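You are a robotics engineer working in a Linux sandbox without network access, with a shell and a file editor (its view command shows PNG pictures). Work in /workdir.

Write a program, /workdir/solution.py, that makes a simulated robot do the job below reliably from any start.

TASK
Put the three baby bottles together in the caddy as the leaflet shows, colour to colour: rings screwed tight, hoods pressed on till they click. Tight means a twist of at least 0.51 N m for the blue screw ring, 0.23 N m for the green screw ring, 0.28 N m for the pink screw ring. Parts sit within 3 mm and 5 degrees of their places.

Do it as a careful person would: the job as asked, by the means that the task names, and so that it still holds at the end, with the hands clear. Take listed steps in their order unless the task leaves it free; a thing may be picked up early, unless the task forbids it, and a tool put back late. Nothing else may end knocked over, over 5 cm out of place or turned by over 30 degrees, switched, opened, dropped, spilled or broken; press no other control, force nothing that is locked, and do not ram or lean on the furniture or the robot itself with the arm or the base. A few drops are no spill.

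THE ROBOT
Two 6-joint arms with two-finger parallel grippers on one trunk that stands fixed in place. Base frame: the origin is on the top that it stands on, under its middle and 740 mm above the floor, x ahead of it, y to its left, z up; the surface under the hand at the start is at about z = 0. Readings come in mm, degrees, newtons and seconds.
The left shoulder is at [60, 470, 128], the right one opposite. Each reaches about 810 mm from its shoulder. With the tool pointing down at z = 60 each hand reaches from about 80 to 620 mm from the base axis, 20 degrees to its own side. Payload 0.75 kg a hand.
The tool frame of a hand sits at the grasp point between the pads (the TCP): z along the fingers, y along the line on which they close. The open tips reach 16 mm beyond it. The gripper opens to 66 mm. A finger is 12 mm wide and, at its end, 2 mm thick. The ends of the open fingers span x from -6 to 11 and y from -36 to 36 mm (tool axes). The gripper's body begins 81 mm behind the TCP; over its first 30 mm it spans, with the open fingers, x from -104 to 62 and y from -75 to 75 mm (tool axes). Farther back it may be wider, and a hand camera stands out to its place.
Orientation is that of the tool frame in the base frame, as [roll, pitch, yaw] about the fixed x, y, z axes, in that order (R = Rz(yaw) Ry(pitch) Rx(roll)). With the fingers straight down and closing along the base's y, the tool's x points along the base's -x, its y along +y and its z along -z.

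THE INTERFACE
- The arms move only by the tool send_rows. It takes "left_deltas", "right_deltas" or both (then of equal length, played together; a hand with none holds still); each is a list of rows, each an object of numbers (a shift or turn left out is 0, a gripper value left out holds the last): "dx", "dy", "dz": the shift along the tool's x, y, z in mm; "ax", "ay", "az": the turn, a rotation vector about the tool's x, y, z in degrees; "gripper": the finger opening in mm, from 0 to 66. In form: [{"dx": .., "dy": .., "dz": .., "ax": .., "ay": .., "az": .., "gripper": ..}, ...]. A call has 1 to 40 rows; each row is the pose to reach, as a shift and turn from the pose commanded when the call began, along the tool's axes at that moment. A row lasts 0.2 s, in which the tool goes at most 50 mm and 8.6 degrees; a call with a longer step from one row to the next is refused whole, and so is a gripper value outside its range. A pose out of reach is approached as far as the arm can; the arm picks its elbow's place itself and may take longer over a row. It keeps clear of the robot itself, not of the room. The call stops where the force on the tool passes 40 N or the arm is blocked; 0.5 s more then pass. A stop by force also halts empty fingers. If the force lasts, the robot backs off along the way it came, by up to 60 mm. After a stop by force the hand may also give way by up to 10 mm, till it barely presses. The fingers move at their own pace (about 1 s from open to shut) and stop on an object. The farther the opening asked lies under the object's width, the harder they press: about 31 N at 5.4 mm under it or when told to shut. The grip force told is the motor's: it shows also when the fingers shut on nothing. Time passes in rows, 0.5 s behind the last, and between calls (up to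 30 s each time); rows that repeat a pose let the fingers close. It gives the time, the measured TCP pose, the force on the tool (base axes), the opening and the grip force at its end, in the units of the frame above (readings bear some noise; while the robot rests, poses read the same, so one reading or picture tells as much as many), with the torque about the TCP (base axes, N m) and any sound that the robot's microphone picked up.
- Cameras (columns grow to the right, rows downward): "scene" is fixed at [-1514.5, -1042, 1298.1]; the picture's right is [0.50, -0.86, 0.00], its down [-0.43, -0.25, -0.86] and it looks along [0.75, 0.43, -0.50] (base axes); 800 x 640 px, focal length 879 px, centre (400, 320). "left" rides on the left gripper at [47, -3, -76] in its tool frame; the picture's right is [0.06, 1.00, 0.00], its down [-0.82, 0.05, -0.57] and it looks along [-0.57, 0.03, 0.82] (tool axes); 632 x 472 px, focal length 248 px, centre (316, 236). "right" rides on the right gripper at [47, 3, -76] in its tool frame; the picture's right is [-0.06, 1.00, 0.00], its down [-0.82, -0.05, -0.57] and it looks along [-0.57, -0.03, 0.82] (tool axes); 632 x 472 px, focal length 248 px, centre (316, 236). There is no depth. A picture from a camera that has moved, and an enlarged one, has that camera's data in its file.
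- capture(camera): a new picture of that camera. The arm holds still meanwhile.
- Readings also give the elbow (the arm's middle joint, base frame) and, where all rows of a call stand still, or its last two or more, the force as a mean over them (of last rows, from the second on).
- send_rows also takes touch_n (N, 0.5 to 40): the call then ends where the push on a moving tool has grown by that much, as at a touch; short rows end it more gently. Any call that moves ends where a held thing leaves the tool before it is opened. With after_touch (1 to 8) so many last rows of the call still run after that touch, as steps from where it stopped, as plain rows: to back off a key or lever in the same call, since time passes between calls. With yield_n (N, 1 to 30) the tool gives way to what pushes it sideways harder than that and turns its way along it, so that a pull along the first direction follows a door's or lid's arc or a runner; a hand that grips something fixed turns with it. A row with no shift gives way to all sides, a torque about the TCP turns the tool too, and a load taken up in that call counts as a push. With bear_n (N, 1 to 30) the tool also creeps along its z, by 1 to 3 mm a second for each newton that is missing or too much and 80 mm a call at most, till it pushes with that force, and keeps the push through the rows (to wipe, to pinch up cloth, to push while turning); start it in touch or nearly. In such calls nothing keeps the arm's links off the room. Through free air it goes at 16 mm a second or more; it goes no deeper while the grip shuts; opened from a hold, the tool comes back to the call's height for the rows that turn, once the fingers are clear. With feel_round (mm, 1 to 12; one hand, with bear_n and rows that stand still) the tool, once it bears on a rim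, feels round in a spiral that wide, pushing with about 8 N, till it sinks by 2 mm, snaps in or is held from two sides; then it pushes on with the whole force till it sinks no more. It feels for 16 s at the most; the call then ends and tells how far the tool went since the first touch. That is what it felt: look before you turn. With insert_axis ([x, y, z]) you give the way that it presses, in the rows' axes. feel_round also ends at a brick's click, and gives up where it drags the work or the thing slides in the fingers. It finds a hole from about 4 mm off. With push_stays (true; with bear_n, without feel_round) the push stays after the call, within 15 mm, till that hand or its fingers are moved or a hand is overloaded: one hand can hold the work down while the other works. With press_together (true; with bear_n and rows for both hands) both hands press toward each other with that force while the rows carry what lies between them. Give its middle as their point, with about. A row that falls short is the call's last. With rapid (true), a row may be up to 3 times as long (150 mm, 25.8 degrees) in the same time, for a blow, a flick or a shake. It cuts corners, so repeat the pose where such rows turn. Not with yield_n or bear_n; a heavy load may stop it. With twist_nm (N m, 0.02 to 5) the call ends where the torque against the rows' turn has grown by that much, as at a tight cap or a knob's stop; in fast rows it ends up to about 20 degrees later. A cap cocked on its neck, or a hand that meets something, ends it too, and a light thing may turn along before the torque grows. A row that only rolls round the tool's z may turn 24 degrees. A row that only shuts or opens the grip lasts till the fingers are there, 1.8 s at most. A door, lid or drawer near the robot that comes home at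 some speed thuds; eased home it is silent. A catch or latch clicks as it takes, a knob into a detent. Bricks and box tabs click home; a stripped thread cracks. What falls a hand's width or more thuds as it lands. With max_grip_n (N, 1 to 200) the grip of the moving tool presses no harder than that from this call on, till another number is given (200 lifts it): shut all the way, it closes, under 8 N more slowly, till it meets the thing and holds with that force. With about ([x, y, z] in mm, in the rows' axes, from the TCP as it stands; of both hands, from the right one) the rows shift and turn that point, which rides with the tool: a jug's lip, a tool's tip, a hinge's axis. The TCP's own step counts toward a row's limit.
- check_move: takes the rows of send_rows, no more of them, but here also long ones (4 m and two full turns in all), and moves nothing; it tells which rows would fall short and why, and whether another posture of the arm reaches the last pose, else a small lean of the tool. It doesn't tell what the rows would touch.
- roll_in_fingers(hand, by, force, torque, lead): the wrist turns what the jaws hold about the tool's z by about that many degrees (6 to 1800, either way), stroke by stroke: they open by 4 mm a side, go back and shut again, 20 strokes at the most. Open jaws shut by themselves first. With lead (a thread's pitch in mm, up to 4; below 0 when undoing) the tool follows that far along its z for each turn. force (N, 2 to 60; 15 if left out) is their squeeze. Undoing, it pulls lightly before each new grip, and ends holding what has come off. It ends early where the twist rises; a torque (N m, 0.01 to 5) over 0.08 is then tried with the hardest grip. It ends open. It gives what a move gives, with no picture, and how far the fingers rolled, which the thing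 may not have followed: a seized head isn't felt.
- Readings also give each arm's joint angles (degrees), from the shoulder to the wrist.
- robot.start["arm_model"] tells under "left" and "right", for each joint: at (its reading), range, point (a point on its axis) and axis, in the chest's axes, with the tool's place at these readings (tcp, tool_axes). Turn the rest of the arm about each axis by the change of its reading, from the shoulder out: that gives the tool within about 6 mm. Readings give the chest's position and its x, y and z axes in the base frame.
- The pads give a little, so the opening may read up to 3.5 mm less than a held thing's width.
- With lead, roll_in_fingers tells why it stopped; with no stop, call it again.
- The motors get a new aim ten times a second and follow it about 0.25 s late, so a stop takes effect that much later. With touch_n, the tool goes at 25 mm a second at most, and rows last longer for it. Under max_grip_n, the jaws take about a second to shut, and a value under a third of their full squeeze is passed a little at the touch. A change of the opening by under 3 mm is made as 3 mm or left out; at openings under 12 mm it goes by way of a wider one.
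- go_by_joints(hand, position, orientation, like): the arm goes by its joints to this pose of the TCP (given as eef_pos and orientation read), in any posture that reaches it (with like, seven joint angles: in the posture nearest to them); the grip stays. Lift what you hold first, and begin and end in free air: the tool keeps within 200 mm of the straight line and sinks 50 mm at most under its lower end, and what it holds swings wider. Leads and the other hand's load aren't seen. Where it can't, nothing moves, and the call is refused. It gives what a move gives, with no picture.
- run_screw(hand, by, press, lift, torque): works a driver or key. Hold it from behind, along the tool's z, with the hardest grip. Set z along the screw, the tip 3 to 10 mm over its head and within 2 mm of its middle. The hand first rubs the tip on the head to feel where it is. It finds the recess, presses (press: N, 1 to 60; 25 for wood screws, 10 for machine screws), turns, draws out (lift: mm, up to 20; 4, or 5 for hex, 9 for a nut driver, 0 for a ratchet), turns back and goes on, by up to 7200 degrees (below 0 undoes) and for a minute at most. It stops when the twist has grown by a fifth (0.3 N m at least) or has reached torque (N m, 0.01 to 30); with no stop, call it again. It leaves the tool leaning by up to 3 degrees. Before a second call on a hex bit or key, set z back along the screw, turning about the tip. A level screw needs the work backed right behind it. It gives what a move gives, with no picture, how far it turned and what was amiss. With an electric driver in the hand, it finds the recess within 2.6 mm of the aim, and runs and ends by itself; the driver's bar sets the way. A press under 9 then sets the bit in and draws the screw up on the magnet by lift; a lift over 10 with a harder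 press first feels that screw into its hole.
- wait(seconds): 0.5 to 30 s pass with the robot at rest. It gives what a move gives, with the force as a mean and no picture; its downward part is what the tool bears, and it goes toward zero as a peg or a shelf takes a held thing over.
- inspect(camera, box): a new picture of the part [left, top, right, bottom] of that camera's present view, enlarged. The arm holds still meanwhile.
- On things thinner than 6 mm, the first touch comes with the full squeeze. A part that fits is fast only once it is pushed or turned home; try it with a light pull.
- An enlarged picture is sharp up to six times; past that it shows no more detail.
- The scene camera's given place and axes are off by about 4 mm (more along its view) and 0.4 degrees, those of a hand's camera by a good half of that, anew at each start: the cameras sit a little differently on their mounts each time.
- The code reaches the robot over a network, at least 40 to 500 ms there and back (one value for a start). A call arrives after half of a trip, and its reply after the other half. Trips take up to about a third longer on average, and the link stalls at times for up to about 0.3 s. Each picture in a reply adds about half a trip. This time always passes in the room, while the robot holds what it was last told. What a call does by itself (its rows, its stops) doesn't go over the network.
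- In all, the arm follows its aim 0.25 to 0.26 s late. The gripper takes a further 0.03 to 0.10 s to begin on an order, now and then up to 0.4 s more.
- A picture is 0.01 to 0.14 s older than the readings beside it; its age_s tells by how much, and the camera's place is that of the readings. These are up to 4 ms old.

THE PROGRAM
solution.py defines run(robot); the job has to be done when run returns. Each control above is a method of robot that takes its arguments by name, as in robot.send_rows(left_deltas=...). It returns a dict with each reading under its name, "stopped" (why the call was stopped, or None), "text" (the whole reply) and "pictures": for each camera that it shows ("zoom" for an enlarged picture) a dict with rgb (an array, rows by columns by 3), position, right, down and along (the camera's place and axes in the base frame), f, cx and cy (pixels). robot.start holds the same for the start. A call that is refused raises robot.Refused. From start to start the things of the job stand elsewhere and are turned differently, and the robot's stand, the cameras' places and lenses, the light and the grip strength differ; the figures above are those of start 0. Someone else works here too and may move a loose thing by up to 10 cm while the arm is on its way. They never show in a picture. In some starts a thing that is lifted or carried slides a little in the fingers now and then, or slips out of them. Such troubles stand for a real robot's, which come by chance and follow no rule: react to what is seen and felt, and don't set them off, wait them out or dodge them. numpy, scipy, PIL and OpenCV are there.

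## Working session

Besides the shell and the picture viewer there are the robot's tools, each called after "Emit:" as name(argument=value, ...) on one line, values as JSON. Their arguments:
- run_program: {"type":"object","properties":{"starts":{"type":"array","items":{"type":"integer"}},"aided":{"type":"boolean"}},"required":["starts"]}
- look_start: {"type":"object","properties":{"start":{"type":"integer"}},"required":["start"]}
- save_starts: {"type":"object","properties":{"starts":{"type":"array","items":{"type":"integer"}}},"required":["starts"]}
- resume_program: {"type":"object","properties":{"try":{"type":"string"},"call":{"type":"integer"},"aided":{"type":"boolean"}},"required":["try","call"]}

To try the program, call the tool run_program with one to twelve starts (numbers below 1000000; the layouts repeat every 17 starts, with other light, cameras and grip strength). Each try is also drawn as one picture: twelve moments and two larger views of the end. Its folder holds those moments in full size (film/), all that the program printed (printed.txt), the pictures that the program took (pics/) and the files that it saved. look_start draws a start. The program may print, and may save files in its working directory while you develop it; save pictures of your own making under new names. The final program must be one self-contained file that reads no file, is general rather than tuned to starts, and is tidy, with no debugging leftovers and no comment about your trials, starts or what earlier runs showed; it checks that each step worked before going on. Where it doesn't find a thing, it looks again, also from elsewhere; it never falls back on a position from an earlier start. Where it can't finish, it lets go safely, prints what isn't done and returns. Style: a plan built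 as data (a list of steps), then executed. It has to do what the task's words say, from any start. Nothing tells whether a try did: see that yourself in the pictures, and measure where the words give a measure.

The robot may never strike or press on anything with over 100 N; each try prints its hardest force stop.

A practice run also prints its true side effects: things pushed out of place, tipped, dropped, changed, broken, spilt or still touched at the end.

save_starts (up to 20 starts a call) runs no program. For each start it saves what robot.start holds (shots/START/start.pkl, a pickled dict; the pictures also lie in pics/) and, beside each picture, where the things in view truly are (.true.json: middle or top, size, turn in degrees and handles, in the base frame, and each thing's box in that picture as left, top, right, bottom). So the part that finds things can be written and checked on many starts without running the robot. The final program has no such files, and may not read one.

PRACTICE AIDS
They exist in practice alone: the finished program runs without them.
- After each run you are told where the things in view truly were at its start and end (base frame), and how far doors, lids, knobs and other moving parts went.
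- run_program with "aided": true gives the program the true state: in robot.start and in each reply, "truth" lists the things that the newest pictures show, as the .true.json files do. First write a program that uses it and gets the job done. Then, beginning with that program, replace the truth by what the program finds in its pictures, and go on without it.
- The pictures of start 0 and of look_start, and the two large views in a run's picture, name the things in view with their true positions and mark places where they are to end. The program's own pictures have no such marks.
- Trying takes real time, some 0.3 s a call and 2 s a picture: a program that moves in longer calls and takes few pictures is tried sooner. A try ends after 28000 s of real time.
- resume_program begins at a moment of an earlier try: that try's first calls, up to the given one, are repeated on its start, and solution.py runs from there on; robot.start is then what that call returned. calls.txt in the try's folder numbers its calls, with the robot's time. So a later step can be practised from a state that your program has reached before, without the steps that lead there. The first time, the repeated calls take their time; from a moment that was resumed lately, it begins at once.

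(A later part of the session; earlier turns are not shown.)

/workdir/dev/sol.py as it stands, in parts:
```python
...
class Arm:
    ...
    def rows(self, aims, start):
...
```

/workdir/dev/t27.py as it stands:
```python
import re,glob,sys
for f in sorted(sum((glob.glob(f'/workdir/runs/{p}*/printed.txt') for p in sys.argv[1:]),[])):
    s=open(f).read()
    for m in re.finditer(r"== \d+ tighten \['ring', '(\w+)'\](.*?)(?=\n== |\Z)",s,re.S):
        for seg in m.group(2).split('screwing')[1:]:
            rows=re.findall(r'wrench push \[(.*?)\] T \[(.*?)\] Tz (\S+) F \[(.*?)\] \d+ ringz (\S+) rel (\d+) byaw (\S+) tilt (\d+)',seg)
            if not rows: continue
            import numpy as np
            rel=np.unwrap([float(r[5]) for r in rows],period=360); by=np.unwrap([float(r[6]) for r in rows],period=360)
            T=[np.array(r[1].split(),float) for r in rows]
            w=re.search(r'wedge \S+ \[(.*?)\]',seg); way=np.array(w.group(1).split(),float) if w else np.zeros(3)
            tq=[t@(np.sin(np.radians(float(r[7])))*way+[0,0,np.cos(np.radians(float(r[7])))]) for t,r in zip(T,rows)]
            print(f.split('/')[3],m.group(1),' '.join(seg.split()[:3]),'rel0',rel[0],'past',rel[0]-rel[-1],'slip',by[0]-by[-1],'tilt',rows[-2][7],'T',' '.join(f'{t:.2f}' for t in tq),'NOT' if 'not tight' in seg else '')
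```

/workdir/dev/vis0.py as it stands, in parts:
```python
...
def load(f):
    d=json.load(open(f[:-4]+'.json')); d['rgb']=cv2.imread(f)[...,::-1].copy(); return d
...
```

Emit:
run_program(starts=[136,142,148,137,138,140], aided=true)

```text
start 136: the program ran to its end; ended at 1177 s after 651 calls; force stops 0; side effects: none; picture: runs/050_start136/film.png
truly, at the start (base frame, mm): bottle caddy middle [179.0, 64.0, 17.0], turned -94.0 degrees; blue baby bottle middle [404.0, -413.0, 53.0], turned -61.0 degrees; bottle teat middle [111.0, 308.0, 20.0], turned -172.0 degrees; green baby bottle middle [567.0, -233.0, 53.0], turned -55.0 degrees; bottle teat middle [437.0, 55.0, 20.0], turned -22.0 degrees; pink baby bottle middle [398.0, -95.0, 53.0], turned 84.0 degrees; bottle teat middle [416.0, 457.0, 20.0], turned 168.0 degrees; blue screw ring middle [321.0, 123.0, 8.0], turned -83.0 degrees; blue bottle hood middle [328.0, -192.0, 26.0], turned 133.0 degrees; green screw ring middle [330.0, 293.0, 8.0], turned 136.0 degrees; green bottle hood middle [241.0, -318.0, 26.0], turned 53.0 degrees; pink screw ring middle [215.0, 333.0, 8.0], turned -87.0 degrees; pink bottle hood middle [88.0, -339.0, 26.0], turned -56.0 degrees; baby bottle leaflet middle [641.0, 96.0, 133.0], turned -94.0 degrees
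truly, at the end (base frame, mm): bottle caddy middle [175.0, 72.0, 17.0], turned -97.0 degrees; blue baby bottle middle [186.0, 156.0, 63.0], turned -127.0 degrees; green baby bottle middle [175.0, 72.0, 63.0], turned -128.0 degrees; pink baby bottle middle [165.0, -12.0, 63.0], turned -37.0 degrees; bottle teat middle [165.0, -12.0, 132.0], turned -14.0 degrees; blue screw ring middle [186.0, 156.0, 113.0], turned -64.0 degrees; blue bottle hood middle [186.0, 156.0, 135.0], turned 99.0 degrees; green screw ring middle [175.0, 72.0, 113.0], turned 121.0 degrees; green bottle hood middle [175.0, 72.0, 135.0], turned 34.0 degrees; pink screw ring middle [165.0, -12.0, 113.0], turned 87.0 degrees; pink bottle hood middle [165.0, -12.0, 135.0], turned -155.0 degrees
.......................................................................................................................................................................................................................................................................................................................................................................................................................................................................................................................................................................................................................................................................................................................................................................................................................................................................................................................................................................................................................................................................................................................................................................................................................................................................................................................................................................................................................................................................................................................................................................................................................................................................................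.....................................................................................................................................................................................................................................................................................................................................................................................................................................................................................................................................................................................................................................................................................................................................................................................................
RESULT DONE calls 651 real 1918 ['4@178 teat does not sit in its place', '9@339 green ring has moved']

start 142: the program ran to its end; ended at 1163 s after 704 calls; force stops 0; side effects: none; picture: runs/050_start142/film.png
truly, at the start (base frame, mm): bottle caddy middle [195.0, 26.0, 17.0], turned -13.0 degrees; blue baby bottle middle [288.0, -187.0, 53.0], turned 160.0 degrees; bottle teat middle [97.0, 305.0, 20.0], turned -95.0 degrees; green baby bottle middle [322.0, -86.0, 53.0], turned -101.0 degrees; bottle teat middle [432.0, 434.0, 20.0], turned -22.0 degrees; pink baby bottle middle [230.0, -85.0, 53.0], turned 168.0 degrees; bottle teat middle [115.0, 141.0, 20.0], turned -78.0 degrees; blue screw ring middle [344.0, 363.0, 8.0], turned -40.0 degrees; blue bottle hood middle [197.0, 143.0, 26.0], turned 103.0 degrees; green screw ring middle [369.0, 124.0, 8.0], turned -7.0 degrees; green bottle hood middle [152.0, -266.0, 26.0], turned 47.0 degrees; pink screw ring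 middle [287.0, 169.0, 8.0], turned 9.0 degrees; pink bottle hood middle [108.0, -149.0, 26.0], turned 94.0 degrees; baby bottle leaflet middle [575.0, 49.0, 133.0], turned -101.0 degrees
truly, at the end (base frame, mm): bottle caddy middle [198.0, 27.0, 17.0], turned -13.0 degrees; blue baby bottle middle [116.0, 46.0, 63.0], turned -43.0 degrees; green baby bottle middle [198.0, 27.0, 63.0], turned 140.0 degrees; pink baby bottle middle [280.0, 8.0, 63.0], turned 16.0 degrees; blue screw ring middle [116.0, 46.0, 113.0], turned -39.0 degrees; blue bottle hood middle [116.0, 46.0, 135.0], turned 57.0 degrees; green screw ring middle [198.0, 27.0, 113.0], turned 114.0 degrees; green bottle hood middle [198.0, 27.0, 135.0], turned 35.0 degrees; pink screw ring middle [280.0, 8.0, 113.0], turned 38.0 degrees; pink bottle hood middle [280.0, 8.0, 135.0], turned 83.0 degrees
.........................................................................................................................................................................................................................................................................................................................................................................................................................................................................................................................................................................................................................................................................................................................................................................................................................................................................................................................................................................................................................................................................................................................................................................................................................................................................................................................................................................................................................................................................................................................................................................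.........................................................................................................................................................................................................................................................................................................................................................................................................................................................................................................................................................................................................................................................................................................................................................................................................................................................................................................................................................
RESULT DONE calls 704 real 1892 ['8@378 blue ring is not tight']

start 148: the program ran to its end; ended at 1090 s after 683 calls; force stops 0; side effects: none; picture: runs/050_start148/film.png
truly, at the start (base frame, mm): bottle caddy middle [265.0, -31.0, 17.0], turned 172.0 degrees; blue baby bottle middle [429.0, -331.0, 53.0], turned -79.0 degrees; bottle teat middle [153.0, 334.0, 20.0], turned -179.0 degrees; green baby bottle middle [330.0, -265.0, 53.0], turned -90.0 degrees; bottle teat middle [454.0, 394.0, 20.0], turned 71.0 degrees; pink baby bottle middle [240.0, -346.0, 53.0], turned -125.0 degrees; bottle teat middle [202.0, 108.0, 20.0], turned -33.0 degrees; blue screw ring middle [326.0, 84.0, 8.0], turned -79.0 degrees; blue bottle hood middle [344.0, -173.0, 26.0], turned -83.0 degrees; green screw ring middle [439.0, 235.0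, 8.0], turned -7.0 degrees; green bottle hood middle [193.0, -468.0, 26.0], turned 86.0 degrees; pink screw ring middle [240.0, 286.0, 8.0], turned -75.0 degrees; pink bottle hood middle [367.0, -470.0, 26.0], turned -98.0 degrees; baby bottle leaflet middle [632.0, 2.0, 133.0], turned -84.0 degrees
truly, at the end (base frame, mm): bottle caddy middle [264.0, -39.0, 17.0], turned 172.0 degrees; blue baby bottle middle [347.0, -52.0, 63.0], turned 46.0 degrees; bottle teat middle [266.0, -39.0, 132.0], turned 161.0 degrees; green baby bottle middle [265.0, -39.0, 63.0], turned 141.0 degrees; bottle teat middle [180.0, -27.0, 132.0], turned -134.0 degrees; pink baby bottle middle [180.0, -28.0, 63.0], turned -54.0 degrees; blue bottle hood middle [347.0, -52.0, 135.0], turned -84.0 degrees; green screw ring middle [265.0, -39.0, 113.0], turned -116.0 degrees; green bottle hood middle [265.0, -39.0, 135.0], turned 76.0 degrees; pink screw ring middle [180.0, -28.0, 113.0], turned 0.0 degrees; pink bottle hood middle [180.0, -28.0, 135.0], turned -5.0 degrees
............................................................................................................................................................................................................................................................................................................................................................................................................................................................................................................................................................................................................................................................................................................................................................................................................................................................................................................................................................................................................................................................................................................................................................................................................................................................................................................................................................................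......................................................................................................................................................................................................................................................................................................................................................................................................................................................................................................................................................................................................................................................................................................................................................................................................................................................................................................................................................................................................................................................................................
RESULT DONE calls 683 real 1856 ['4@150 teat has moved', '8@330 blue ring is not tight', '16@622 green hood has not clicked on']

start 137: the program ran to its end; ended at 1165 s after 728 calls; force stops 0; side effects: none; picture: runs/050_start137/film.png
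truly, at the start (base frame, mm): bottle caddy middle [410.0, -120.0, 17.0], turned 82.0 degrees; blue baby bottle middle [211.0, -388.0, 53.0], turned -100.0 degrees; bottle teat middle [350.0, 200.0, 20.0], turned -134.0 degrees; green baby bottle middle [262.0, 0.0, 53.0], turned 112.0 degrees; bottle teat middle [432.0, 118.0, 20.0], turned 159.0 degrees; pink baby bottle middle [318.0, -408.0, 53.0], turned 38.0 degrees; bottle teat middle [188.0, 33.0, 20.0], turned -171.0 degrees; blue screw ring middle [274.0, -247.0, 8.0], turned -178.0 degrees; blue bottle hood middle [186.0, -604.0, 26.0], turned 77.0 degrees; green screw ring middle [107.0, 146.0, 8.0], turned 60.0 degrees; green bottle hood middle [528.0, -329.0, 26.0], turned 97.0 degrees; pink screw ring middle [347.0, 287.0, 8.0], turned -138.0 degrees; pink bottle hood middle [341.0, -550.0, 26.0], turned 17.0 degrees; baby bottle leaflet middle [618.0, -64.0, 133.0], turned -83.0 degrees
truly, at the end (base frame, mm): bottle caddy middle [407.0, -130.0, 17.0], turned 82.0 degrees; blue baby bottle middle [395.0, -214.0, 63.0], turned -13.0 degrees; bottle teat middle [418.0, -47.0, 132.0], turned 93.0 degrees; green baby bottle middle [406.0, -130.0, 63.0], turned -96.0 degrees; bottle teat middle [406.0, -131.0, 132.0], turned 95.0 degrees; pink baby bottle middle [418.0, -47.0, 63.0], turned -144.0 degrees; bottle teat middle [396.0, -215.0, 132.0], turned -98.0 degrees; blue screw ring middle [395.0, -214.0, 113.0], turned 80.0 degrees; blue bottle hood middle [395.0, -214.0, 135.0], turned 177.0 degrees; green screw ring middle [406.0, -130.0, 113.0], turned -45.0 degrees; green bottle hood middle [406.0, -130.0, 135.0], turned 128.0 degrees; pink screw ring middle [418.0, -47.0, 113.0], turned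 85.0 degrees; pink bottle hood middle [418.0, -47.0, 135.0], turned -153.0 degrees
............................................................................................................................................................................................................................................................................................................................................................................................................................................................................................................................................................................................................................................................................................................................................................................................................................................................................................................................................................................................................................................................................................................................................................................................................................................................................................................................................................................................................................................................................................................................................................................................................................................................................................................................................................................................................................................................................................................................................................................................................................................................................................................................................................................................................................................................................................................................................................................................................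.........................................
RESULT 18 calls 728 real 1870 ['5@197 teat does not sit in its place', '8@347 blue ring is not tight', '18@705 pink hood has not clicked on']

start 138: the program ran to its end; ended at 960 s after 657 calls; force stops 0; side effects: none; picture: runs/050_start138/film.png
truly, at the start (base frame, mm): bottle caddy middle [329.0, -37.0, 17.0], turned -89.0 degrees; blue baby bottle middle [68.0, -242.0, 53.0], turned 71.0 degrees; bottle teat middle [422.0, 284.0, 20.0], turned -22.0 degrees; green baby bottle middle [293.0, -240.0, 53.0], turned -98.0 degrees; bottle teat middle [303.0, 145.0, 20.0], turned 51.0 degrees; pink baby bottle middle [380.0, -363.0, 53.0], turned -108.0 degrees; bottle teat middle [243.0, 321.0, 20.0], turned -62.0 degrees; blue screw ring middle [436.0, 10.0, 8.0], turned 123.0 degrees; blue bottle hood middle [211.0, 37.0, 26.0], turned 52.0 degrees; green screw ring middle [390.0, 170.0, 8.0], turned -171.0 degrees; green bottle hood middle [315.0, -468.0, 26.0], turned -9.0 degrees; pink screw ring middle [212.0, 126.0, 8.0], turned -71.0 degrees; pink bottle hood middle [172.0, -257.0, 26.0], turned -63.0 degrees; baby bottle leaflet middle [621.0, 75.0, 133.0], turned -96.0 degrees
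truly, at the end (base frame, mm): bottle caddy middle [326.0, -39.0, 17.0], turned -89.0 degrees; blue baby bottle middle [324.0, 45.0, 63.0], turned 106.0 degrees; bottle teat middle [326.0, -39.0, 132.0], turned 170.0 degrees; green baby bottle middle [326.0, -39.0, 63.0], turned 139.0 degrees; pink baby bottle middle [328.0, -124.0, 63.0], turned 152.0 degrees; bottle teat middle [329.0, -124.0, 132.0], turned 46.0 degrees; blue screw ring middle [324.0, 45.0, 113.0], turned 12.0 degrees; blue bottle hood middle [324.0, 45.0, 135.0], turned 75.0 degrees; green screw ring middle [326.0, -39.0, 113.0], turned -171.0 degrees; green bottle hood middle [326.0, -39.0, 135.0], turned 49.0 degrees; pink screw ring middle [328.0, -124.0, 113.0], turned -49.0 degrees; pink bottle hood middle [328.0, -124.0, 135.0], turned -67.0 degrees
.....................................................................................................................................................................................................................................................................................................................................................................................................................................................................................................................................................................................................................................................................................................................................................................................................................................................................................................................................................................................................................................................................................................................................................................................................................................................................................................................................................................................................................................................................................................................................................................................................................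.............................................................................................................................................................................................................................................................................................................................................................................................................................................................................................................................................................................................................................................................................................................................................................................................................................................................................................................
RESULT DONE calls 657 real 1708 ['8@320 blue ring is not tight']

start 140: the program ran to its end; ended at 922 s after 605 calls; force stops 0; side effects: none; picture: runs/050_start140/film.png
truly, at the start (base frame, mm): bottle caddy middle [331.0, 24.0, 17.0], turned 106.0 degrees; blue baby bottle middle [147.0, -326.0, 53.0], turned 75.0 degrees; bottle teat middle [344.0, 334.0, 20.0], turned -79.0 degrees; green baby bottle middle [152.0, -87.0, 53.0], turned -175.0 degrees; bottle teat middle [477.0, 420.0, 20.0], turned -10.0 degrees; pink baby bottle middle [490.0, -343.0, 53.0], turned -31.0 degrees; bottle teat middle [312.0, 245.0, 20.0], turned -55.0 degrees; blue screw ring middle [224.0, 227.0, 8.0], turned -160.0 degrees; blue bottle hood middle [413.0, -214.0, 26.0], turned -31.0 degrees; green screw ring middle [280.0, 494.0, 8.0], turned 19.0 degrees; green bottle hood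 middle [302.0, -164.0, 26.0], turned 62.0 degrees; pink screw ring middle [204.0, 124.0, 8.0], turned 161.0 degrees; pink bottle hood middle [272.0, -244.0, 26.0], turned 4.0 degrees; baby bottle leaflet middle [554.0, 125.0, 133.0], turned -88.0 degrees
truly, at the end (base frame, mm): bottle caddy middle [327.0, 27.0, 17.0], turned 104.0 degrees; blue baby bottle middle [348.0, -55.0, 63.0], turned -105.0 degrees; green baby bottle middle [327.0, 27.0, 63.0], turned -16.0 degrees; pink baby bottle middle [307.0, 110.0, 63.0], turned -76.0 degrees; blue bottle hood middle [348.0, -55.0, 135.0], turned -13.0 degrees; green screw ring middle [327.0, 27.0, 113.0], turned 0.0 degrees; green bottle hood middle [327.0, 27.0, 135.0], turned -139.0 degrees; pink screw ring middle [307.0, 110.0, 113.0], turned -110.0 degrees; pink bottle hood middle [307.0, 110.0, 135.0], turned -18.0 degrees
..........................................................................................................................................................................................................................................................................................................................................................................................................................................................................................................................................................................................................................................................................................................................................................................................................................................................................................................................................................................................................................................................................................................................................................................................................................................................................................................................................................................................................................................................................................................................................................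......................................................................................................................................................................................................................................................................................................................................................................................................................................................................................................................................................................................................................................................................................................................................................................................................................................................................................................................................................................................................
RESULT DONE calls 605 real 1570 []
```

```bash
cd /workdir && python3 dev/t27.py 050; echo; awk '/^== 18/,0' runs/050_start137/printed.txt | cut -c1-220 | grep -v '^\.\.\.' | head -70
```

```text
050_start136 blue left lean 0 rel0 71.0 past 9.0 slip 1.0 tilt 13 T -0.02 -0.00 0.30 0.54 0.72 0.78 -0.02 
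050_start136 green left lean 0 rel0 258.0 past 9.0 slip 15.0 tilt 12 T -0.02 -0.27 0.04 0.21 0.20 0.18 0.34 0.26 0.20 0.22 0.16 0.26 0.42 0.50 -0.03 
050_start136 pink left lean 10 rel0 130.0 past 6.0 slip 3.0 tilt 13 T -0.14 -0.17 0.40 0.32 0.46 0.36 0.47 0.49 0.47 0.38 0.40 0.47 0.60 0.07 
050_start137 blue right lean 0 rel0 102.0 past 8.0 slip 16.0 tilt 14 T -0.01 0.12 0.38 0.62 0.61 0.67 0.62 0.56 0.54 0.58 0.55 0.54 0.51 0.48 0.49 0.54 -0.03 NOT
050_start137 blue right lean 0 rel0 94.0 past 2.0 slip 4.0 tilt 13 T 0.00 0.11 0.65 0.73 0.71 0.76 0.81 0.07 
050_start137 green right lean 0 rel0 55.0 past 4.0 slip 5.0 tilt 11 T -0.01 0.12 0.28 0.26 0.33 0.35 0.41 0.00 
050_start137 pink right lean 20 rel0 233.0 past 5.0 slip 7.0 tilt 10 T -0.03 -0.06 0.25 0.29 0.26 0.43 0.41 0.45 0.43 0.37 0.48 0.08 
050_start138 blue left lean 0 rel0 276.0 past 9.0 slip 13.0 tilt 14 T -0.01 -0.13 0.24 0.38 0.53 0.58 0.66 0.49 0.48 0.43 0.58 0.71 0.60 0.03 NOT
050_start138 blue left lean 0 rel0 267.0 past 1.0 slip 6.0 tilt 13 T 0.04 -0.08 0.70 0.73 0.55 0.61 0.70 0.78 0.06 
050_start138 green right lean 0 rel0 54.0 past 4.0 slip 2.0 tilt 11 T -0.03 0.16 0.28 0.29 0.37 0.39 0.45 0.04 
050_start138 pink right lean 0 rel0 164.0 past 5.0 slip 8.0 tilt 11 T -0.03 0.04 0.18 0.37 0.33 0.37 0.36 0.42 0.47 0.04 
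050_start140 blue right lean 0 rel0 233.0 past 8.0 slip 2.0 tilt 13 T 0.03 -0.02 0.28 0.51 0.54 0.72 0.77 -0.03 
050_start140 green left lean 0 rel0 21.0 past 4.0 slip 6.0 tilt 12 T 0.01 -0.03 0.22 0.25 0.16 0.34 0.33 0.34 0.45 0.03 
050_start140 pink left lean 0 rel0 332.0 past 6.0 slip 9.0 tilt 12 T 0.03 -0.12 0.19 0.34 0.37 0.38 0.40 0.39 0.36 0.38 0.51 0.00 
050_start142 blue left lean -40 rel0 11.0 past 6.0 slip 14.0 tilt 11 T 0.18 0.11 0.27 0.36 0.41 0.60 0.61 0.59 0.60 -0.14 NOT
050_start142 blue left lean 30 rel0 4.0 past 0.0 slip 15.0 tilt 10 T -0.12 0.22 0.44 0.34 0.38 0.51 0.57 0.71 0.82 0.82 -0.16 
050_start142 green left lean 0 rel0 339.0 past 5.0 slip 7.0 tilt 12 T -0.05 0.09 0.19 0.24 0.26 0.27 0.28 0.36 0.42 -0.02 
050_start142 pink right lean 0 rel0 27.0 past 5.0 slip 2.0 tilt 12 T 0.00 -0.07 0.21 0.36 0.48 -0.06 
050_start148 blue right lean 0 rel0 127.0 past 8.0 slip 17.0 tilt 14 T 0.00 0.07 0.46 0.68 0.72 0.68 0.70 0.74 0.67 0.58 0.64 0.48 0.49 0.37 0.36 0.40 0.37 -0.03 NOT
050_start148 blue right lean 0 rel0 119.0 past 1.0 slip 1.0 tilt 12 T 0.02 -0.04 0.73 0.88 0.02 
050_start148 green right lean 0 rel0 107.0 past 5.0 slip 9.0 tilt 12 T 0.01 0.07 0.27 0.25 0.29 0.36 0.35 0.40 0.38 0.40 -0.02 
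050_start148 pink right lean 0 rel0 59.0 past 6.0 slip 4.0 tilt 12 T 0.02 -0.19 0.18 0.40 0.42 0.44 0.46 0.53 0.03 

== 18 press ['hood', 'pink'] n=683 real 1803
  [683] pressing right yaw 260.0 lean -10
  [687] fit hood locate sup 0.70 seen 1.00 d [ 0.9  0.8 -0. ] -> [423.9 -47.5 134.1] tilt 0.1 | [418.0, -47.0, 136.0] yaw -153.0 tilt 0
  [690] press -10.0 F [10.2 10.3 10.1] at [422.8 -54.3 176.8] 
  [691] press -16.0 F [11.8 12.8 17. ] at [421.9 -55.2 176.5] 
  [692] press -22.0 F [ 7.   6.4 16.2] at [421.9 -55.5 176.3] 
  [693] HEARD snap STOP None
  [693] press -28.0 F [ 3.4  4.7 20.3] at [421.7 -55.8 175.7] snap
  [698] fit hood locate sup 0.70 seen 1.00 d [-1.9  0.  -0.5] -> [421.6 -47.6 133.6] tilt 0.2 | [418.0, -47.0, 135.0] yaw -153.0 tilt 0
  [698] fit hood check_top sup 0.86 seen 1.00 d [-0.7 -0.3 -3.3] -> [421.2 -47.6 130.8] tilt 4.3 | [418.0, -47.0, 135.0] yaw -153.0 tilt 0
  [701] fit hood locate sup 0.70 seen 1.00 d [ 1.6 -0.7 -0.4] -> [423.3 -48.  133.7] tilt 0.0 | [418.0, -47.0, 135.0] yaw -153.0 tilt 0
  [701] fit hood check_top sup 0.91 seen 1.00 d [-0.7 -0.2 -2.9] -> [422.7 -48.2 131.2] tilt 3.6 | [418.0, -47.0, 135.0] yaw -153.0 tilt 0
  [705] fit hood locate sup 0.76 seen 1.00 d [ 0.9 -1.6 -0.2] -> [424.1 -49.8 133.9] tilt 0.1 | [418.0, -47.0, 135.0] yaw -153.0 tilt 0
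  [705] fit hood check_top sup 0.62 seen 1.00 d [-0.1  0.3 -3.7] -> [424.2 -49.3 130.4] tilt 4.6 | [418.0, -47.0, 135.0] yaw -153.0 tilt 0
TROUBLE 705 the pink hood has not clicked on
  [708] pressing right yaw 200.0 lean -10
  [711] fit hood locate sup 0.80 seen 1.00 d [ 0.   1.5 -0.1] -> [424.  -48.1 134. ] tilt 0.2 | [418.0, -47.0, 135.0] yaw -153.0 tilt 0
  [721] press -10.0 F [1.3 1.3 2.1] at [423.7 -42.3 255.8] 
  [726] fit hood locate sup 0.84 seen 1.00 d [ 0.1 -3.7 -0.7] -> [424.2 -52.3 133.4] tilt 0.3 | [418.0, -47.0, 135.0] yaw -153.0 tilt 0
  [726] fit hood check_top sup 0.82 seen 1.00 d [-0.3 -0.7 -2.7] -> [424.3 -52.5 131.4] tilt 4.0 | [418.0, -47.0, 135.0] yaw -153.0 tilt 0
  [728] HEARD None STOP stopped in row 20 (right hand): the arm was blocked; the commanded pose is now the measured one
TROUBLE the right hand was stopped: stopped in row 20 (right hand): the arm was blocked; the commanded pose is now the measured one
Traceback (most recent call last):
  File "solution.py", line 1741, in run
    for a in job.arms: job.park(a)
                       ~~~~~~~~^^^
  File "solution.py", line 1226, in park
    self.room.travel(arm, posture)
    ~~~~~~~~~~~~~~~~^^^^^^^^^^^^^^
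  File "solution.py", line 551, in travel
    return arm.follow(path[:-1])
           ~~~~~~~~~~^^^^^^^^^^^
  File "solution.py", line 371, in follow
    self.bear(path, **options)
    ~~~~~~~~~^^^^^^^^^^^^^^^^^
  File "solution.py", line 1679, in w
    r=f(s,*a,**k); x=show(s,r,*a,**k)
  File "solution.py", line 366, in bear
    self.send(aims + aims[-1:], **options)
    ~~~~~~~~~^^^^^^^^^^^^^^^^^^^^^^^^^^^^^
  File "solution.py", line 356, in send
    raise Trouble(f"the {self.name} hand was stopped: {stop}")
<run_path>.Trouble: the right hand was stopped: stopped in row 20 (right hand): the arm was blocked; the commanded pose is now the measured one
RESULT 18 calls 728 real 1870 ['5@197 teat does not sit in its place', '8@347 blue ring is not tight', '18@705 pink hood has not clicked on']
```

```bash
cd /workdir && awk '/^== 16/,/^== 17/' runs/050_start148/printed.txt | cut -c1-220; cat dev/t27.py
```

```text
== 16 press ['hood', 'green'] n=601 real 1652
  [601] pressing right yaw 40.0 lean 0
  [604] fit hood locate sup 0.82 seen 1.00 d [ 0.7 -0.   0. ] -> [262.3 -40.6 134.1] tilt 0.1 | [265.0, -39.0, 136.0] yaw 76.0 tilt 0
  [607] press -10.0 F [ 6.6 13.6 12.4] at [264.3 -41.1 177.6] 
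  [608] press -16.0 F [ 6.6 14.4 17.6] at [264.1 -41.4 177.4] 
  [609] press -22.0 F [ 3.7  9.3 18.8] at [263.9 -41.5 177.2] 
  [610] press -28.0 F [-3.4 -7.8 12.6] at [263.4 -42.3 176.9] 
  [611] HEARD snap STOP None
  [611] press -34.0 F [-1.5 -2.  20.8] at [263.2 -41.9 176.2] snap
  [616] fit hood locate sup 0.87 seen 1.00 d [-0.5 -0.2  0. ] -> [262.1 -41.1 134.1] tilt 0.1 | [265.0, -39.0, 135.0] yaw 76.0 tilt 0
  [616] fit hood check_top sup 0.95 seen 1.00 d [-0.7 -1.2 -0.4] -> [261.1 -42.1 133.7] tilt 5.5 | [265.0, -39.0, 135.0] yaw 76.0 tilt 0
  [619] fit hood locate sup 0.85 seen 1.00 d [ 0.3 -1.3  0.1] -> [262.4 -42.1 134.2] tilt 0.2 | [265.0, -39.0, 135.0] yaw 76.0 tilt 0
  [619] fit hood check_top sup 0.74 seen 1.00 d [-0.2  0.4 -3.6] -> [261.9 -41.8 130.5] tilt 2.0 | [265.0, -39.0, 135.0] yaw 76.0 tilt 0
  [622] fit hood locate sup 0.85 seen 1.00 d [-0.2 -0.   0.2] -> [262.2 -42.1 134.3] tilt 0.2 | [265.0, -39.0, 135.0] yaw 76.0 tilt 0
  [622] fit hood check_top sup 0.82 seen 1.00 d [-0.3  0.4 -3.9] -> [261.5 -41.8 130.2] tilt 1.6 | [265.0, -39.0, 135.0] yaw 76.0 tilt 0
TROUBLE 622 the green hood has not clicked on
  [625] pressing right yaw 110.0 lean 0
  [628] fit hood locate sup 0.84 seen 1.00 d [ 0.5  0.  -0.1] -> [262.7 -42.7 134. ] tilt 0.3 | [265.0, -39.0, 135.0] yaw 76.0 tilt 0
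  [631] press -10.0 F [3.8 6.7 7. ] at [260.7 -41.  176.8] 
  [636] fit hood locate sup 0.87 seen 1.00 d [-0.2 -0.   0. ] -> [262.2 -42.1 134.1] tilt 0.1 | [265.0, -39.0, 135.0] yaw 76.0 tilt 0
  [636] fit hood check_top sup 0.77 seen 1.00 d [ 0.3 -0.2 -2.5] -> [262.4 -42.4 131.6] tilt 3.7 | [265.0, -39.0, 135.0] yaw 76.0 tilt 0
== 17 put ['hood', 'pink'] n=636 real 1742
import re,glob,sys
for f in sorted(sum((glob.glob(f'/workdir/runs/{p}*/printed.txt') for p in sys.argv[1:]),[])):
    s=open(f).read()
    for m in re.finditer(r"== \d+ tighten \['ring', '(\w+)'\](.*?)(?=\n== |\Z)",s,re.S):
        for seg in m.group(2).split('screwing')[1:]:
            rows=re.findall(r'wrench push \[(.*?)\] T \[(.*?)\] Tz (\S+) F \[(.*?)\] \d+ ringz (\S+) rel (\d+) byaw (\S+) tilt (\d+)',seg)
            if not rows: continue
            import numpy as np
            rel=np.unwrap([float(r[5]) for r in rows],period=360); by=np.unwrap([float(r[6]) for r in rows],period=360)
            T=[np.array(r[1].split(),float) for r in rows]
            w=re.search(r'wedge \S+ \[(.*?)\]',seg); way=np.array(w.group(1).split(),float) if w else np.zeros(3)
            tq=[t@(np.sin(np.radians(float(r[7])))*way+[0,0,np.cos(np.radians(float(r[7])))]) for t,r in zip(T,rows)]
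            print(f.split('/')[3],m.group(1),' '.join(seg.split()[:3]),'rel0',rel[0],'past',rel[0]-rel[-1],'slip',by[0]-by[-1],'tilt',rows[-2][7],'T',' '.join(f'{t:.2f}' for t in tq),'NOT' if 'not tight' in seg else '')
```

```bash
cd /workdir && cat > /tmp/l.py <<'EOF'
import pickle,sys,numpy as np
L=pickle.load(open(f'/workdir/runs/{sys.argv[1]}/log.pkl','rb')); lo,hi=int(sys.argv[2]),int(sys.argv[3]); h=sys.argv[4]
for e in L:
    if lo<=e['n']<=hi:
        r=e['reply']; a=e['args']; rows=a.get(h+'_deltas')
        print(e['n'],e['name'],len(rows) if rows else '', {k:round(v,1) for k,v in rows[-1].items()} if rows else '',r.get(h+'_eef_pos'),r.get(h+'_orientation'),r.get(h+'_joint angles'),r.get(h+'_contact_force'),r.get('stopped') or '', r['text'][:150].replace('\n',' ') if len(sys.argv)>5 else '')
EOF
python3 /tmp/l.py 050_start137 703 728 right t | cut -c1-420
```

```text
703 send_rows 20 {'dx': -151.0, 'dy': -61.9, 'dz': 19.4, 'ax': -39.6, 'ay': -7.3, 'az': -76.9} [491.2, -87.1, 209.0] [-172.1, 34.3, -62.0] [30.6, 40.0, 0.0, 39.9, 33.4, 89.1, -82.2] [-20.4, -11.2, -7.0]  time_s: 1121.5 left_eef_pos: [335.5, 494.5, 274.6] left_orientation: [-179.9, -13.5, -174.7] left_contact_force: [0.6, -0.9, 0.3] left_torque: [-0.03,
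704 send_rows 4 {'dx': 55.4, 'dy': 35.8, 'dz': 31.0, 'ax': -15.4, 'ay': 2.6, 'az': -8.5} [476.8, -124.7, 150.1] [178.0, 31.1, -52.1] [28.9, 45.7, 0.0, 39.4, 30.8, 100.9, -95.3] [-18.5, -8.4, -4.0]  time_s: 1123.0 left_eef_pos: [335.5, 494.5, 274.6] left_orientation: [-179.9, -13.5, -174.7] left_contact_force: [-1.1, 0.0, -0.3] left_torque: [0.01,
705 capture   None None None None  taken
706 send_rows 2 {'dx': -6.9, 'dy': 0.5, 'dz': -8.3, 'ax': 1.0, 'ay': 0.1, 'az': -0.5} [477.3, -124.9, 152.0] [178.0, 31.0, -52.0] [28.9, 45.8, 0.0, 38.6, 30.9, 101.4, -95.0] [-6.6, -3.3, -2.2]  time_s: 1124.6 left_eef_pos: [335.5, 494.5, 274.6] left_orientation: [-179.9, -13.5, -174.7] left_contact_force: [0.3, 0.8, 0.3] left_torque: [-0.01, 
707 send_rows 1 {'dx': 0.0, 'dy': 0.0, 'dz': 0.0, 'ax': 0.0, 'ay': 0.0, 'az': 0.0, 'gripper': 66.0} [477.4, -124.8, 152.1] [178.1, 31.0, -52.0] [28.9, 45.8, 0.0, 38.6, 30.9, 101.4, -95.0] [-5.6, -3.0, -1.7]  time_s: 1125.5 left_eef_pos: [335.5, 494.5, 274.6] left_orientation: [-179.9, -13.5, -174.7] left_contact_force: [0.2, -0.6, 0.0] left_mean force: [0.
708 send_rows 5 {'dx': 5.2, 'dy': 2.5, 'dz': -43.6, 'ax': -0.9, 'ay': 0.1, 'az': 0.3} [490.8, -146.0, 192.9] [178.2, 30.8, -51.4] [26.4, 53.8, 0.0, 15.2, 33.2, 115.8, -89.2] [-8.9, -3.9, -1.8]  time_s: 1127.3 left_eef_pos: [335.5, 494.5, 274.6] left_orientation: [-179.9, -13.5, -174.7] left_contact_force: [-0.4, -0.8, 0.0] left_torque: [0.02,
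709 check_move 6 {'dx': -109.6, 'dy': 0.6, 'dz': 50.6, 'ax': -12.5, 'ay': 34.3, 'az': -69.0} None None None None  every row is in reach
710 send_rows 16 {'dx': -122.7, 'dy': 4.7, 'dz': 29.8, 'ax': -9.8, 'ay': 35.3, 'az': -69.7} [417.2, -52.4, 220.3] [-179.9, -7.0, 17.7] [50.8, 55.0, 0.0, 1.0, -4.3, 117.9, -149.1] [-8.4, -11.4, -10.9]  time_s: 1131.8 left_eef_pos: [335.5, 494.5, 274.6] left_orientation: [-179.9, -13.5, -174.7] left_contact_force: [0.0, -0.1, -0.2] left_torque: [-0.01
711 capture   None None None None  taken
712 send_rows 1 {'dx': 0.0, 'dy': 0.0, 'dz': 0.0, 'ax': 0.0, 'ay': 0.0, 'az': 0.0, 'gripper': 0.0} [417.0, -52.3, 220.6] [-179.9, -7.0, 17.7] [50.9, 55.0, 0.0, 1.2, -4.3, 117.9, -149.1] [-5.6, -7.3, -8.5]  time_s: 1136.1 left_eef_pos: [335.5, 494.5, 274.6] left_orientation: [-179.9, -13.5, -174.7] left_contact_force: [-0.7, 0.7, 0.2] left_mean force: [-0
713 send_rows 4 {'dx': -3.5, 'dy': -1.4, 'dz': 25.9, 'ax': 0.4, 'ay': 0.8, 'az': 0.7} [417.5, -49.1, 220.7] [-179.5, -7.7, 17.3] [51.0, 54.9, 0.0, 1.2, -4.3, 117.0, -148.5] [-0.8, -0.5, 2.3]  time_s: 1137.6 left_eef_pos: [335.5, 494.5, 274.6] left_orientation: [-179.9, -13.5, -174.7] left_contact_force: [-0.4, 0.2, 0.7] left_torque: [0.0, -
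714 send_rows 4 {'dx': 0.9, 'dy': 0.8, 'dz': -3.9, 'ax': 0.5, 'ay': 0.8, 'az': 0.4} [418.4, -47.1, 220.7] [-179.0, -8.0, 16.8] [51.1, 55.0, 0.0, 1.3, -4.2, 116.5, -147.9] [-1.5, -2.8, 0.1]  time_s: 1139.2 left_eef_pos: [335.5, 494.5, 274.6] left_orientation: [-179.9, -13.5, -174.7] left_contact_force: [-0.5, -0.5, -0.2] left_torque: [-0.0
715 send_rows 4 {'dx': 0.7, 'dy': 0.4, 'dz': -3.9, 'ax': 0.4, 'ay': 0.8, 'az': -0.5} [420.0, -45.3, 221.0] [-178.7, -8.6, 17.0] [51.0, 54.9, 0.0, 1.3, -4.2, 115.8, -148.1] [-2.8, -3.1, -3.5]  time_s: 1140.7 left_eef_pos: [335.5, 494.5, 274.6] left_orientation: [-179.9, -13.5, -174.7] left_contact_force: [1.1, -0.5, 0.3] left_torque: [0.01, 
716 send_rows 4 {'dx': 1.0, 'dy': 0.8, 'dz': -3.9, 'ax': 0.4, 'ay': 0.8, 'az': 0.1} [421.2, -44.0, 221.4] [-178.4, -9.1, 16.9] [51.0, 54.9, 0.0, 1.3, -4.1, 115.2, -148.1] [-3.5, -4.8, -6.2]  time_s: 1142.2 left_eef_pos: [335.5, 494.5, 274.6] left_orientation: [-179.9, -13.5, -174.7] left_contact_force: [0.3, -0.6, -0.7] left_torque: [0.02,
717 send_rows 4 {'dx': 0.9, 'dy': 0.8, 'dz': -3.9, 'ax': 0.4, 'ay': 0.8, 'az': 0.1} [422.5, -43.7, 224.0] [-178.1, -9.7, 16.4] [51.0, 54.7, 0.0, 1.3, -4.4, 114.8, -147.7] [-5.9, -6.1, -9.5]  time_s: 1143.8 left_eef_pos: [335.5, 494.5, 274.6] left_orientation: [-179.9, -13.5, -174.7] left_contact_force: [0.9, -0.2, -0.6] left_torque: [0.03,
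718 send_rows 4 {'dx': -0.0, 'dy': -0.8, 'dz': -4.0, 'ax': 0.6, 'ay': 0.7, 'az': -0.3} [423.6, -42.6, 230.7] [-177.4, -10.9, 16.6] [51.0, 54.0, 0.0, 1.3, -4.4, 114.1, -148.0] [-3.8, -5.2, -8.6]  time_s: 1145.3 left_eef_pos: [335.5, 494.5, 274.6] left_orientation: [-179.9, -13.5, -174.7] left_contact_force: [0.4, 0.2, 0.4] left_torque: [0.02, -
719 send_rows 5 {'dx': -0.1, 'dy': -0.8, 'dz': -4.0, 'ax': 0.6, 'ay': 0.7, 'az': -0.1} [422.1, -44.4, 242.5] [-176.7, -11.9, 16.8] [51.0, 52.8, 0.0, 1.3, -4.3, 114.1, -148.4] [-1.2, -2.3, -4.0]  time_s: 1147.0 left_eef_pos: [335.5, 494.5, 274.6] left_orientation: [-179.9, -13.5, -174.7] left_contact_force: [0.1, 0.8, -0.1] left_torque: [0.0, 0
720 send_rows 6 {'dx': 0.3, 'dy': -0.2, 'dz': -4.0, 'ax': 0.4, 'ay': 0.8, 'az': 0.4} [421.2, -44.9, 255.1] [-175.6, -13.4, 16.4] [51.1, 51.6, 0.0, 1.3, -4.3, 113.6, -148.1] [0.0, -1.6, -1.8]  time_s: 1148.9 left_eef_pos: [335.5, 494.5, 274.6] left_orientation: [-179.9, -13.5, -174.7] left_contact_force: [-0.9, 0.6, -0.5] left_torque: [0.0, 
721 send_rows 3 {'dx': -6.3, 'dy': 2.6, 'dz': 20.3, 'ax': -0.5, 'ay': -0.9, 'az': 0.1} [420.0, -45.6, 254.9] [-175.9, -13.0, 16.4] [51.1, 51.6, 0.0, 1.3, -4.4, 113.9, -148.1] [1.3, 1.3, 2.1]  time_s: 1150.3 left_eef_pos: [335.5, 494.5, 274.6] left_orientation: [-179.9, -13.5, -174.7] left_contact_force: [0.3, -0.1, -0.3] left_mean force: [0
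722 send_rows 6 {'dx': 13.2, 'dy': -2.0, 'dz': -44.2, 'ax': 1.0, 'ay': 1.7, 'az': -0.2} [417.6, -48.7, 272.9] [-174.8, -14.6, 16.6] [51.1, 49.7, 0.0, 1.3, -4.3, 113.9, -148.5] [-0.1, 0.3, 1.7]  time_s: 1152.2 left_eef_pos: [335.5, 494.5, 274.6] left_orientation: [-179.9, -13.5, -174.7] left_contact_force: [-0.1, 0.3, -0.1] left_torque: [-0.01
723 send_rows 1 {'dx': 0.0, 'dy': 0.0, 'dz': 0.0, 'ax': 0.0, 'ay': 0.0, 'az': 0.0, 'gripper': 66.0} [416.8, -50.2, 271.1] [-175.3, -14.1, 16.9] [51.1, 49.9, 0.0, 1.3, -4.4, 114.4, -148.7] [1.0, 2.3, 4.3]  time_s: 1153.9 left_eef_pos: [335.5, 494.5, 274.6] left_orientation: [-179.9, -13.5, -174.7] left_contact_force: [1.0, -0.8, 0.8] left_mean force: [-0
724 check_move 5 {'dx': 7.1, 'dy': 93.8, 'dz': 113.7, 'ax': 1.1, 'ay': -39.7, 'az': 71.6} None None None None  every row is in reach
725 send_rows 17 {'dx': 21.6, 'dy': 88.4, 'dz': 76.6, 'ax': 8.1, 'ay': -33.2, 'az': 75.5} [487.8, -118.8, 181.9] [-179.8, 28.6, -51.8] [29.5, 60.7, 0.0, 2.6, 32.1, 117.1, -83.9] [25.7, 15.7, 16.2]  time_s: 1158.5 left_eef_pos: [335.5, 494.5, 274.6] left_orientation: [-179.9, -13.5, -174.7] left_contact_force: [0.2, 1.1, 0.8] left_torque: [0.0, 0.
726 capture   None None None None  taken
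727 check_move 8 {'dx': 143.4, 'dy': 311.1, 'dz': -216.4, 'ax': 16.0, 'ay': 30.2, 'az': 130.2} None None None None  every row is in reach
728 send_rows 20 {'dx': 129.3, 'dy': 330.3, 'dz': -213.8, 'ax': 28.2, 'ay': 24.1, 'az': 127.6} [543.7, -491.7, 330.0] [177.0, 8.9, 177.6] [-3.9, 41.5, 0.0, 3.0, 4.0, 126.7, 0.9] [16.5, -1.6, 16.3] stopped in row 20 (right hand): the arm was blocked; the commanded pose is now the measured one time_s: 1164.5 left_eef_pos: [335.5, 494.5, 274.6] left_orientation: [-179.9, -13.5, -174.7] left_contact_force: [-0.3, 0.7, 0.
```

```bash
cd /workdir && python3 dev/t27.py 046 047 048 049 | grep blue; awk '/^== 8/,/^== 9/' runs/050_start142/printed.txt | cut -c1-200
```

```text
046_start119 blue left lean 0 rel0 113.0 past 12.0 slip -2.0 tilt 14 T 0.01 -0.04 0.16 0.38 0.65 0.75 0.81 -0.08 
046_start122 blue right lean 10 rel0 285.0 past 10.0 slip 1.0 tilt 13 T -0.01 -0.02 0.30 0.42 0.73 0.85 -0.00 
046_start125 blue left lean -20 rel0 322.0 past 7.0 slip 11.0 tilt 11 T 0.02 0.03 0.45 0.57 0.73 0.52 0.72 0.56 0.66 0.64 0.53 -0.12 NOT
046_start125 blue left lean -40 rel0 315.0 past 4.0 slip 9.0 tilt 13 T 0.04 0.36 0.57 0.43 0.84 0.61 0.70 0.61 0.64 0.70 0.61 -0.12 NOT
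046_start127 blue right lean -30 rel0 96.0 past 10.0 slip 6.0 tilt 13 T -0.11 0.05 0.39 0.70 0.63 0.66 0.63 0.61 0.63 0.66 0.74 0.72 0.65 0.07 NOT
046_start127 blue right lean 30 rel0 86.0 past 2.0 slip 11.0 tilt 14 T -0.10 -0.25 0.58 0.57 0.70 0.77 0.75 0.78 0.63 0.84 0.15 
046_start131 blue right lean 0 rel0 121.0 past 12.0 slip 8.0 tilt 14 T 0.00 0.05 0.20 0.35 0.54 0.65 0.71 0.70 0.65 0.67 0.63 0.57 0.65 -0.01 NOT
046_start131 blue right lean 0 rel0 110.0 past 2.0 slip 6.0 tilt 14 T 0.02 -0.10 0.61 0.56 0.60 0.84 0.00 
046_start132 blue left lean -30 rel0 47.0 past 12.0 slip 9.0 tilt 14 T 0.11 -0.01 0.20 0.21 0.30 0.43 0.51 0.72 0.95 -0.15 
047_start131 blue right lean 0 rel0 120.0 past 23.0 slip 84.0 tilt 15 T -0.03 0.13 0.40 0.51 0.66 0.85 1.08 1.23 1.33 1.30 1.34 0.02 0.01 0.08 0.64 0.89 1.08 1.03 1.03 0.68 0.77 0.86 0.96 0.02 0.06 -0.06 0.61 0.90 1.13 1.06 1.17 1.10 0.85 1.10 0.98 -0.03 -0.03 0.02 0.59 0.93 1.04 1.20 1.32 1.29 1.19 1.04 0.85 -0.02 0.06 -0.19 0.29 0.86 0.91 0.89 0.83 0.77 0.77 0.64 0.63 -0.07 -0.01 0.12 0.71 1.16 1.39 1.50 1.63 1.52 1.28 0.99 0.97 -0.01 
049_start127 blue right lean -30 rel0 97.0 past 17.0 slip 156.0 tilt 10 T 0.13 -0.03 0.42 0.48 0.71 0.62 0.58 0.69 0.75 0.77 0.80 0.07 -0.08 0.13 0.55 0.49 0.59 0.93 0.75 0.52 0.50 0.61 0.71 0.09 0.20 0.17 0.68 0.75 0.79 0.71 0.78 0.78 0.74 0.78 0.69 0.14 -0.15 -0.04 0.63 0.67 0.76 0.76 0.74 0.75 0.86 0.84 0.80 0.14 -0.15 0.05 0.42 0.68 0.65 0.76 0.87 0.75 0.66 0.62 0.67 0.09 0.16 -0.08 0.75 0.87 0.79 0.86 0.95 0.79 0.93 0.75 0.58 0.02 -0.15 -0.12 0.41 0.50 0.53 0.51 0.53 0.61 0.71 0.80 0.83 0.06 -0.04 0.08 0.56 0.57 0.58 0.62 0.57 0.56 0.72 0.57 0.68 0.05 
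== 8 tighten ['ring', 'blue'] n=249 real 484
  [249] screwing left lean -40 80.0..40.0 wedge 80.0 [ 0.97 -0.23  0.  ]
  [253] fit ring locate sup 0.70 seen 1.00 d [-0.3  0.8 -0. ] -> [113.1  48.5 119. ] tilt 0.1 | [114.0, 47.0, 119.0] yaw 70.0 tilt 0
  [362] wrench push [ -0.  -0. -15.] T [-0.43 -0.1   0.19] Tz 0.03 F [ 2.6 -7.7  6.4] 10 ringz 113.0 rel 11 byaw 113.0 tilt 1 cad [195.0, 28.0] -13.0 
  [363] wrench push [  5.  -1. -20.] T [-0.11 -0.39  0.11] Tz -0.19 F [-11.7  11.2  13.2] 21 ringz 115.0 rel 12 byaw 112.0 tilt 10 cad [195.0, 28.0] -13.0 
  [364] wrench push [  5.  -1. -20.] T [-0.04 -0.23  0.27] Tz 0.04 F [-12.4  11.   13.4] 21 ringz 115.0 rel 9 byaw 112.0 tilt 10 cad [195.0, 28.0] -13.0 
  [365] wrench push [  5.  -1. -20.] T [ 0.02 -0.06  0.36] Tz 0.23 F [-12.2  11.7  13.6] 22 ringz 115.0 rel 7 byaw 111.0 tilt 10 cad [195.0, 28.0] -13.0 
  [366] wrench push [  5.  -1. -20.] T [0.29 0.13 0.37] Tz 0.46 F [-11.6  13.3  14.8] 23 ringz 115.0 rel 6 byaw 109.0 tilt 10 cad [195.0, 28.0] -13.0 
  [367] wrench push [  5.  -1. -20.] T [0.13 0.14 0.59] Tz 0.54 F [-13.3  13.2  15.2] 24 ringz 115.0 rel 5 byaw 106.0 tilt 10 cad [195.0, 28.0] -13.0 
  [368] wrench push [  5.  -1. -20.] T [0.25 0.14 0.58] Tz 0.59 F [-13.9  14.6  14.4] 25 ringz 115.0 rel 5 byaw 103.0 tilt 10 cad [195.0, 28.0] -13.0 
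  [369] wrench push [  7.  -2. -21.] T [0.3  0.46 0.57] Tz 0.78 F [-15.6  15.8  17.4] 28 ringz 115.0 rel 5 byaw 101.0 tilt 11 cad [195.0, 28.0] -13.0 
  [370] wrench push [  9.  -2. -22.] T [0.38 0.52 0.56] Tz 0.84 F [-17.   18.   18.8] 31 ringz 115.0 rel 5 byaw 99.0 tilt 11 cad [195.0, 28.0] -13.0 
  [371] wrench push [ -0.  -0. -12.] T [ 0.05  0.37 -0.14] Tz 0.11 F [  6.3 -13.    3. ] 15 ringz 113.0 rel 5 byaw 99.0 tilt 2 cad [195.0, 28.0] -13.0 
  [378] fit ring locate sup 0.76 seen 1.00 d [ 0.6 -1.2  0. ] -> [113.7  47.  113. ] tilt 0.0 | [114.0, 47.0, 113.0] yaw 104.0 tilt 0
  [378] fit ring check_top sup 0.79 seen 0.84 d [-0.1 -0.2 -0.2] -> [113.5  46.9 112.8] tilt 0.8 | [114.0, 47.0, 113.0] yaw 104.0 tilt 0
TROUBLE 378 the blue ring is not tight
  [381] screwing left lean 30 250.0..140.0 wedge 250.0 [ 0.97 -0.23  0.  ]
  [384] fit ring locate sup 0.75 seen 0.91 d [-0.1  0.5  0.1] -> [113.3  47.6 113.1] tilt 0.2 | [114.0, 47.0, 113.0] yaw 104.0 tilt 0
  [402] wrench push [ -0.  -0. -15.] T [ 0.18  0.12 -0.12] Tz -0.02 F [  4.7 -12.9  11.2] 18 ringz 113.0 rel 4 byaw -29.0 tilt 0 cad [195.0, 28.0] -13.0 
  [403] wrench push [  5.  -1. -20.] T [-0.08 -0.2   0.23] Tz 0.07 F [-13.9  14.1  13.7] 24 ringz 115.0 rel 4 byaw -29.0 tilt 9 cad [195.0, 28.0] -13.0 
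  [404] wrench push [  5.  -1. -20.] T [0.15 0.03 0.42] Tz 0.42 F [-12.6  12.6  13.2] 22 ringz 115.0 rel 5 byaw -31.0 tilt 9 cad [195.0, 28.0] -13.0 
  [405] wrench push [  5.  -1. -20.] T [0.17 0.19 0.33] Tz 0.42 F [-13.5  12.9  14.6] 24 ringz 115.0 rel 5 byaw -35.0 tilt 9 cad [195.0, 28.0] -13.0 
  [406] wrench push [  7.  -2. -21.] T [0.31 0.27 0.35] Tz 0.53 F [-14.8  14.1  15.4] 26 ringz 115.0 rel 4 byaw -38.0 tilt 9 cad [195.0, 28.0] -13.0 
  [407] wrench push [  9.  -2. -22.] T [0.32 0.21 0.47] Tz 0.61 F [-17.   15.   15.6] 28 ringz 115.0 rel 4 byaw -41.0 tilt 10 cad [196.0, 28.0] -13.0 
  [408] wrench push [  9.  -2. -22.] T [0.32 0.15 0.53] Tz 0.63 F [-17.2  16.3  15.9] 29 ringz 115.0 rel 4 byaw -43.0 tilt 10 cad [196.0, 28.0] -13.0 
  [409] wrench push [ 11.  -2. -23.] T [ 0.25 -0.16  0.67] Tz 0.60 F [-20.2  20.2  17.8] 34 ringz 115.0 rel 4 byaw -44.0 tilt 10 cad [196.0, 27.0] -13.0 
  [410] wrench push [ 11.  -2. -23.] T [ 0.11 -0.13  0.81] Tz 0.64 F [-19.7  20.   16.2] 32 ringz 115.0 rel 4 byaw -44.0 tilt 10 cad [197.0, 27.0] -14.0 
  [411] wrench push [ 11.  -2. -23.] T [ 0.23 -0.41  0.78] Tz 0.60 F [-20.4  19.   17. ] 33 ringz 115.0 rel 4 byaw -45.0 tilt 10 cad [197.0, 27.0] -14.0 
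  [412] wrench push [ -0.  -0. -12.] T [ 0.12  0.18 -0.16] Tz -0.03 F [  6.1 -14.5   3.6] 16 ringz 114.0 rel 4 byaw -44.0 tilt 2 cad [197.0, 27.0] -14.0 
  [418] fit ring locate sup 0.74 seen 1.00 d [ 1.  -0.5  0. ] -> [114.6  47.  113. ] tilt 0.0 | [116.0, 46.0, 113.0] yaw -39.0 tilt 0
  [418] fit ring check_top sup 0.86 seen 0.77 d [0.1 0.4 0.2] -> [114.7  47.4 113.2] tilt 1.1 | [116.0, 46.0, 113.0] yaw -39.0 tilt 0
== 9 put ['ring', 'green'] n=418 real 928
```

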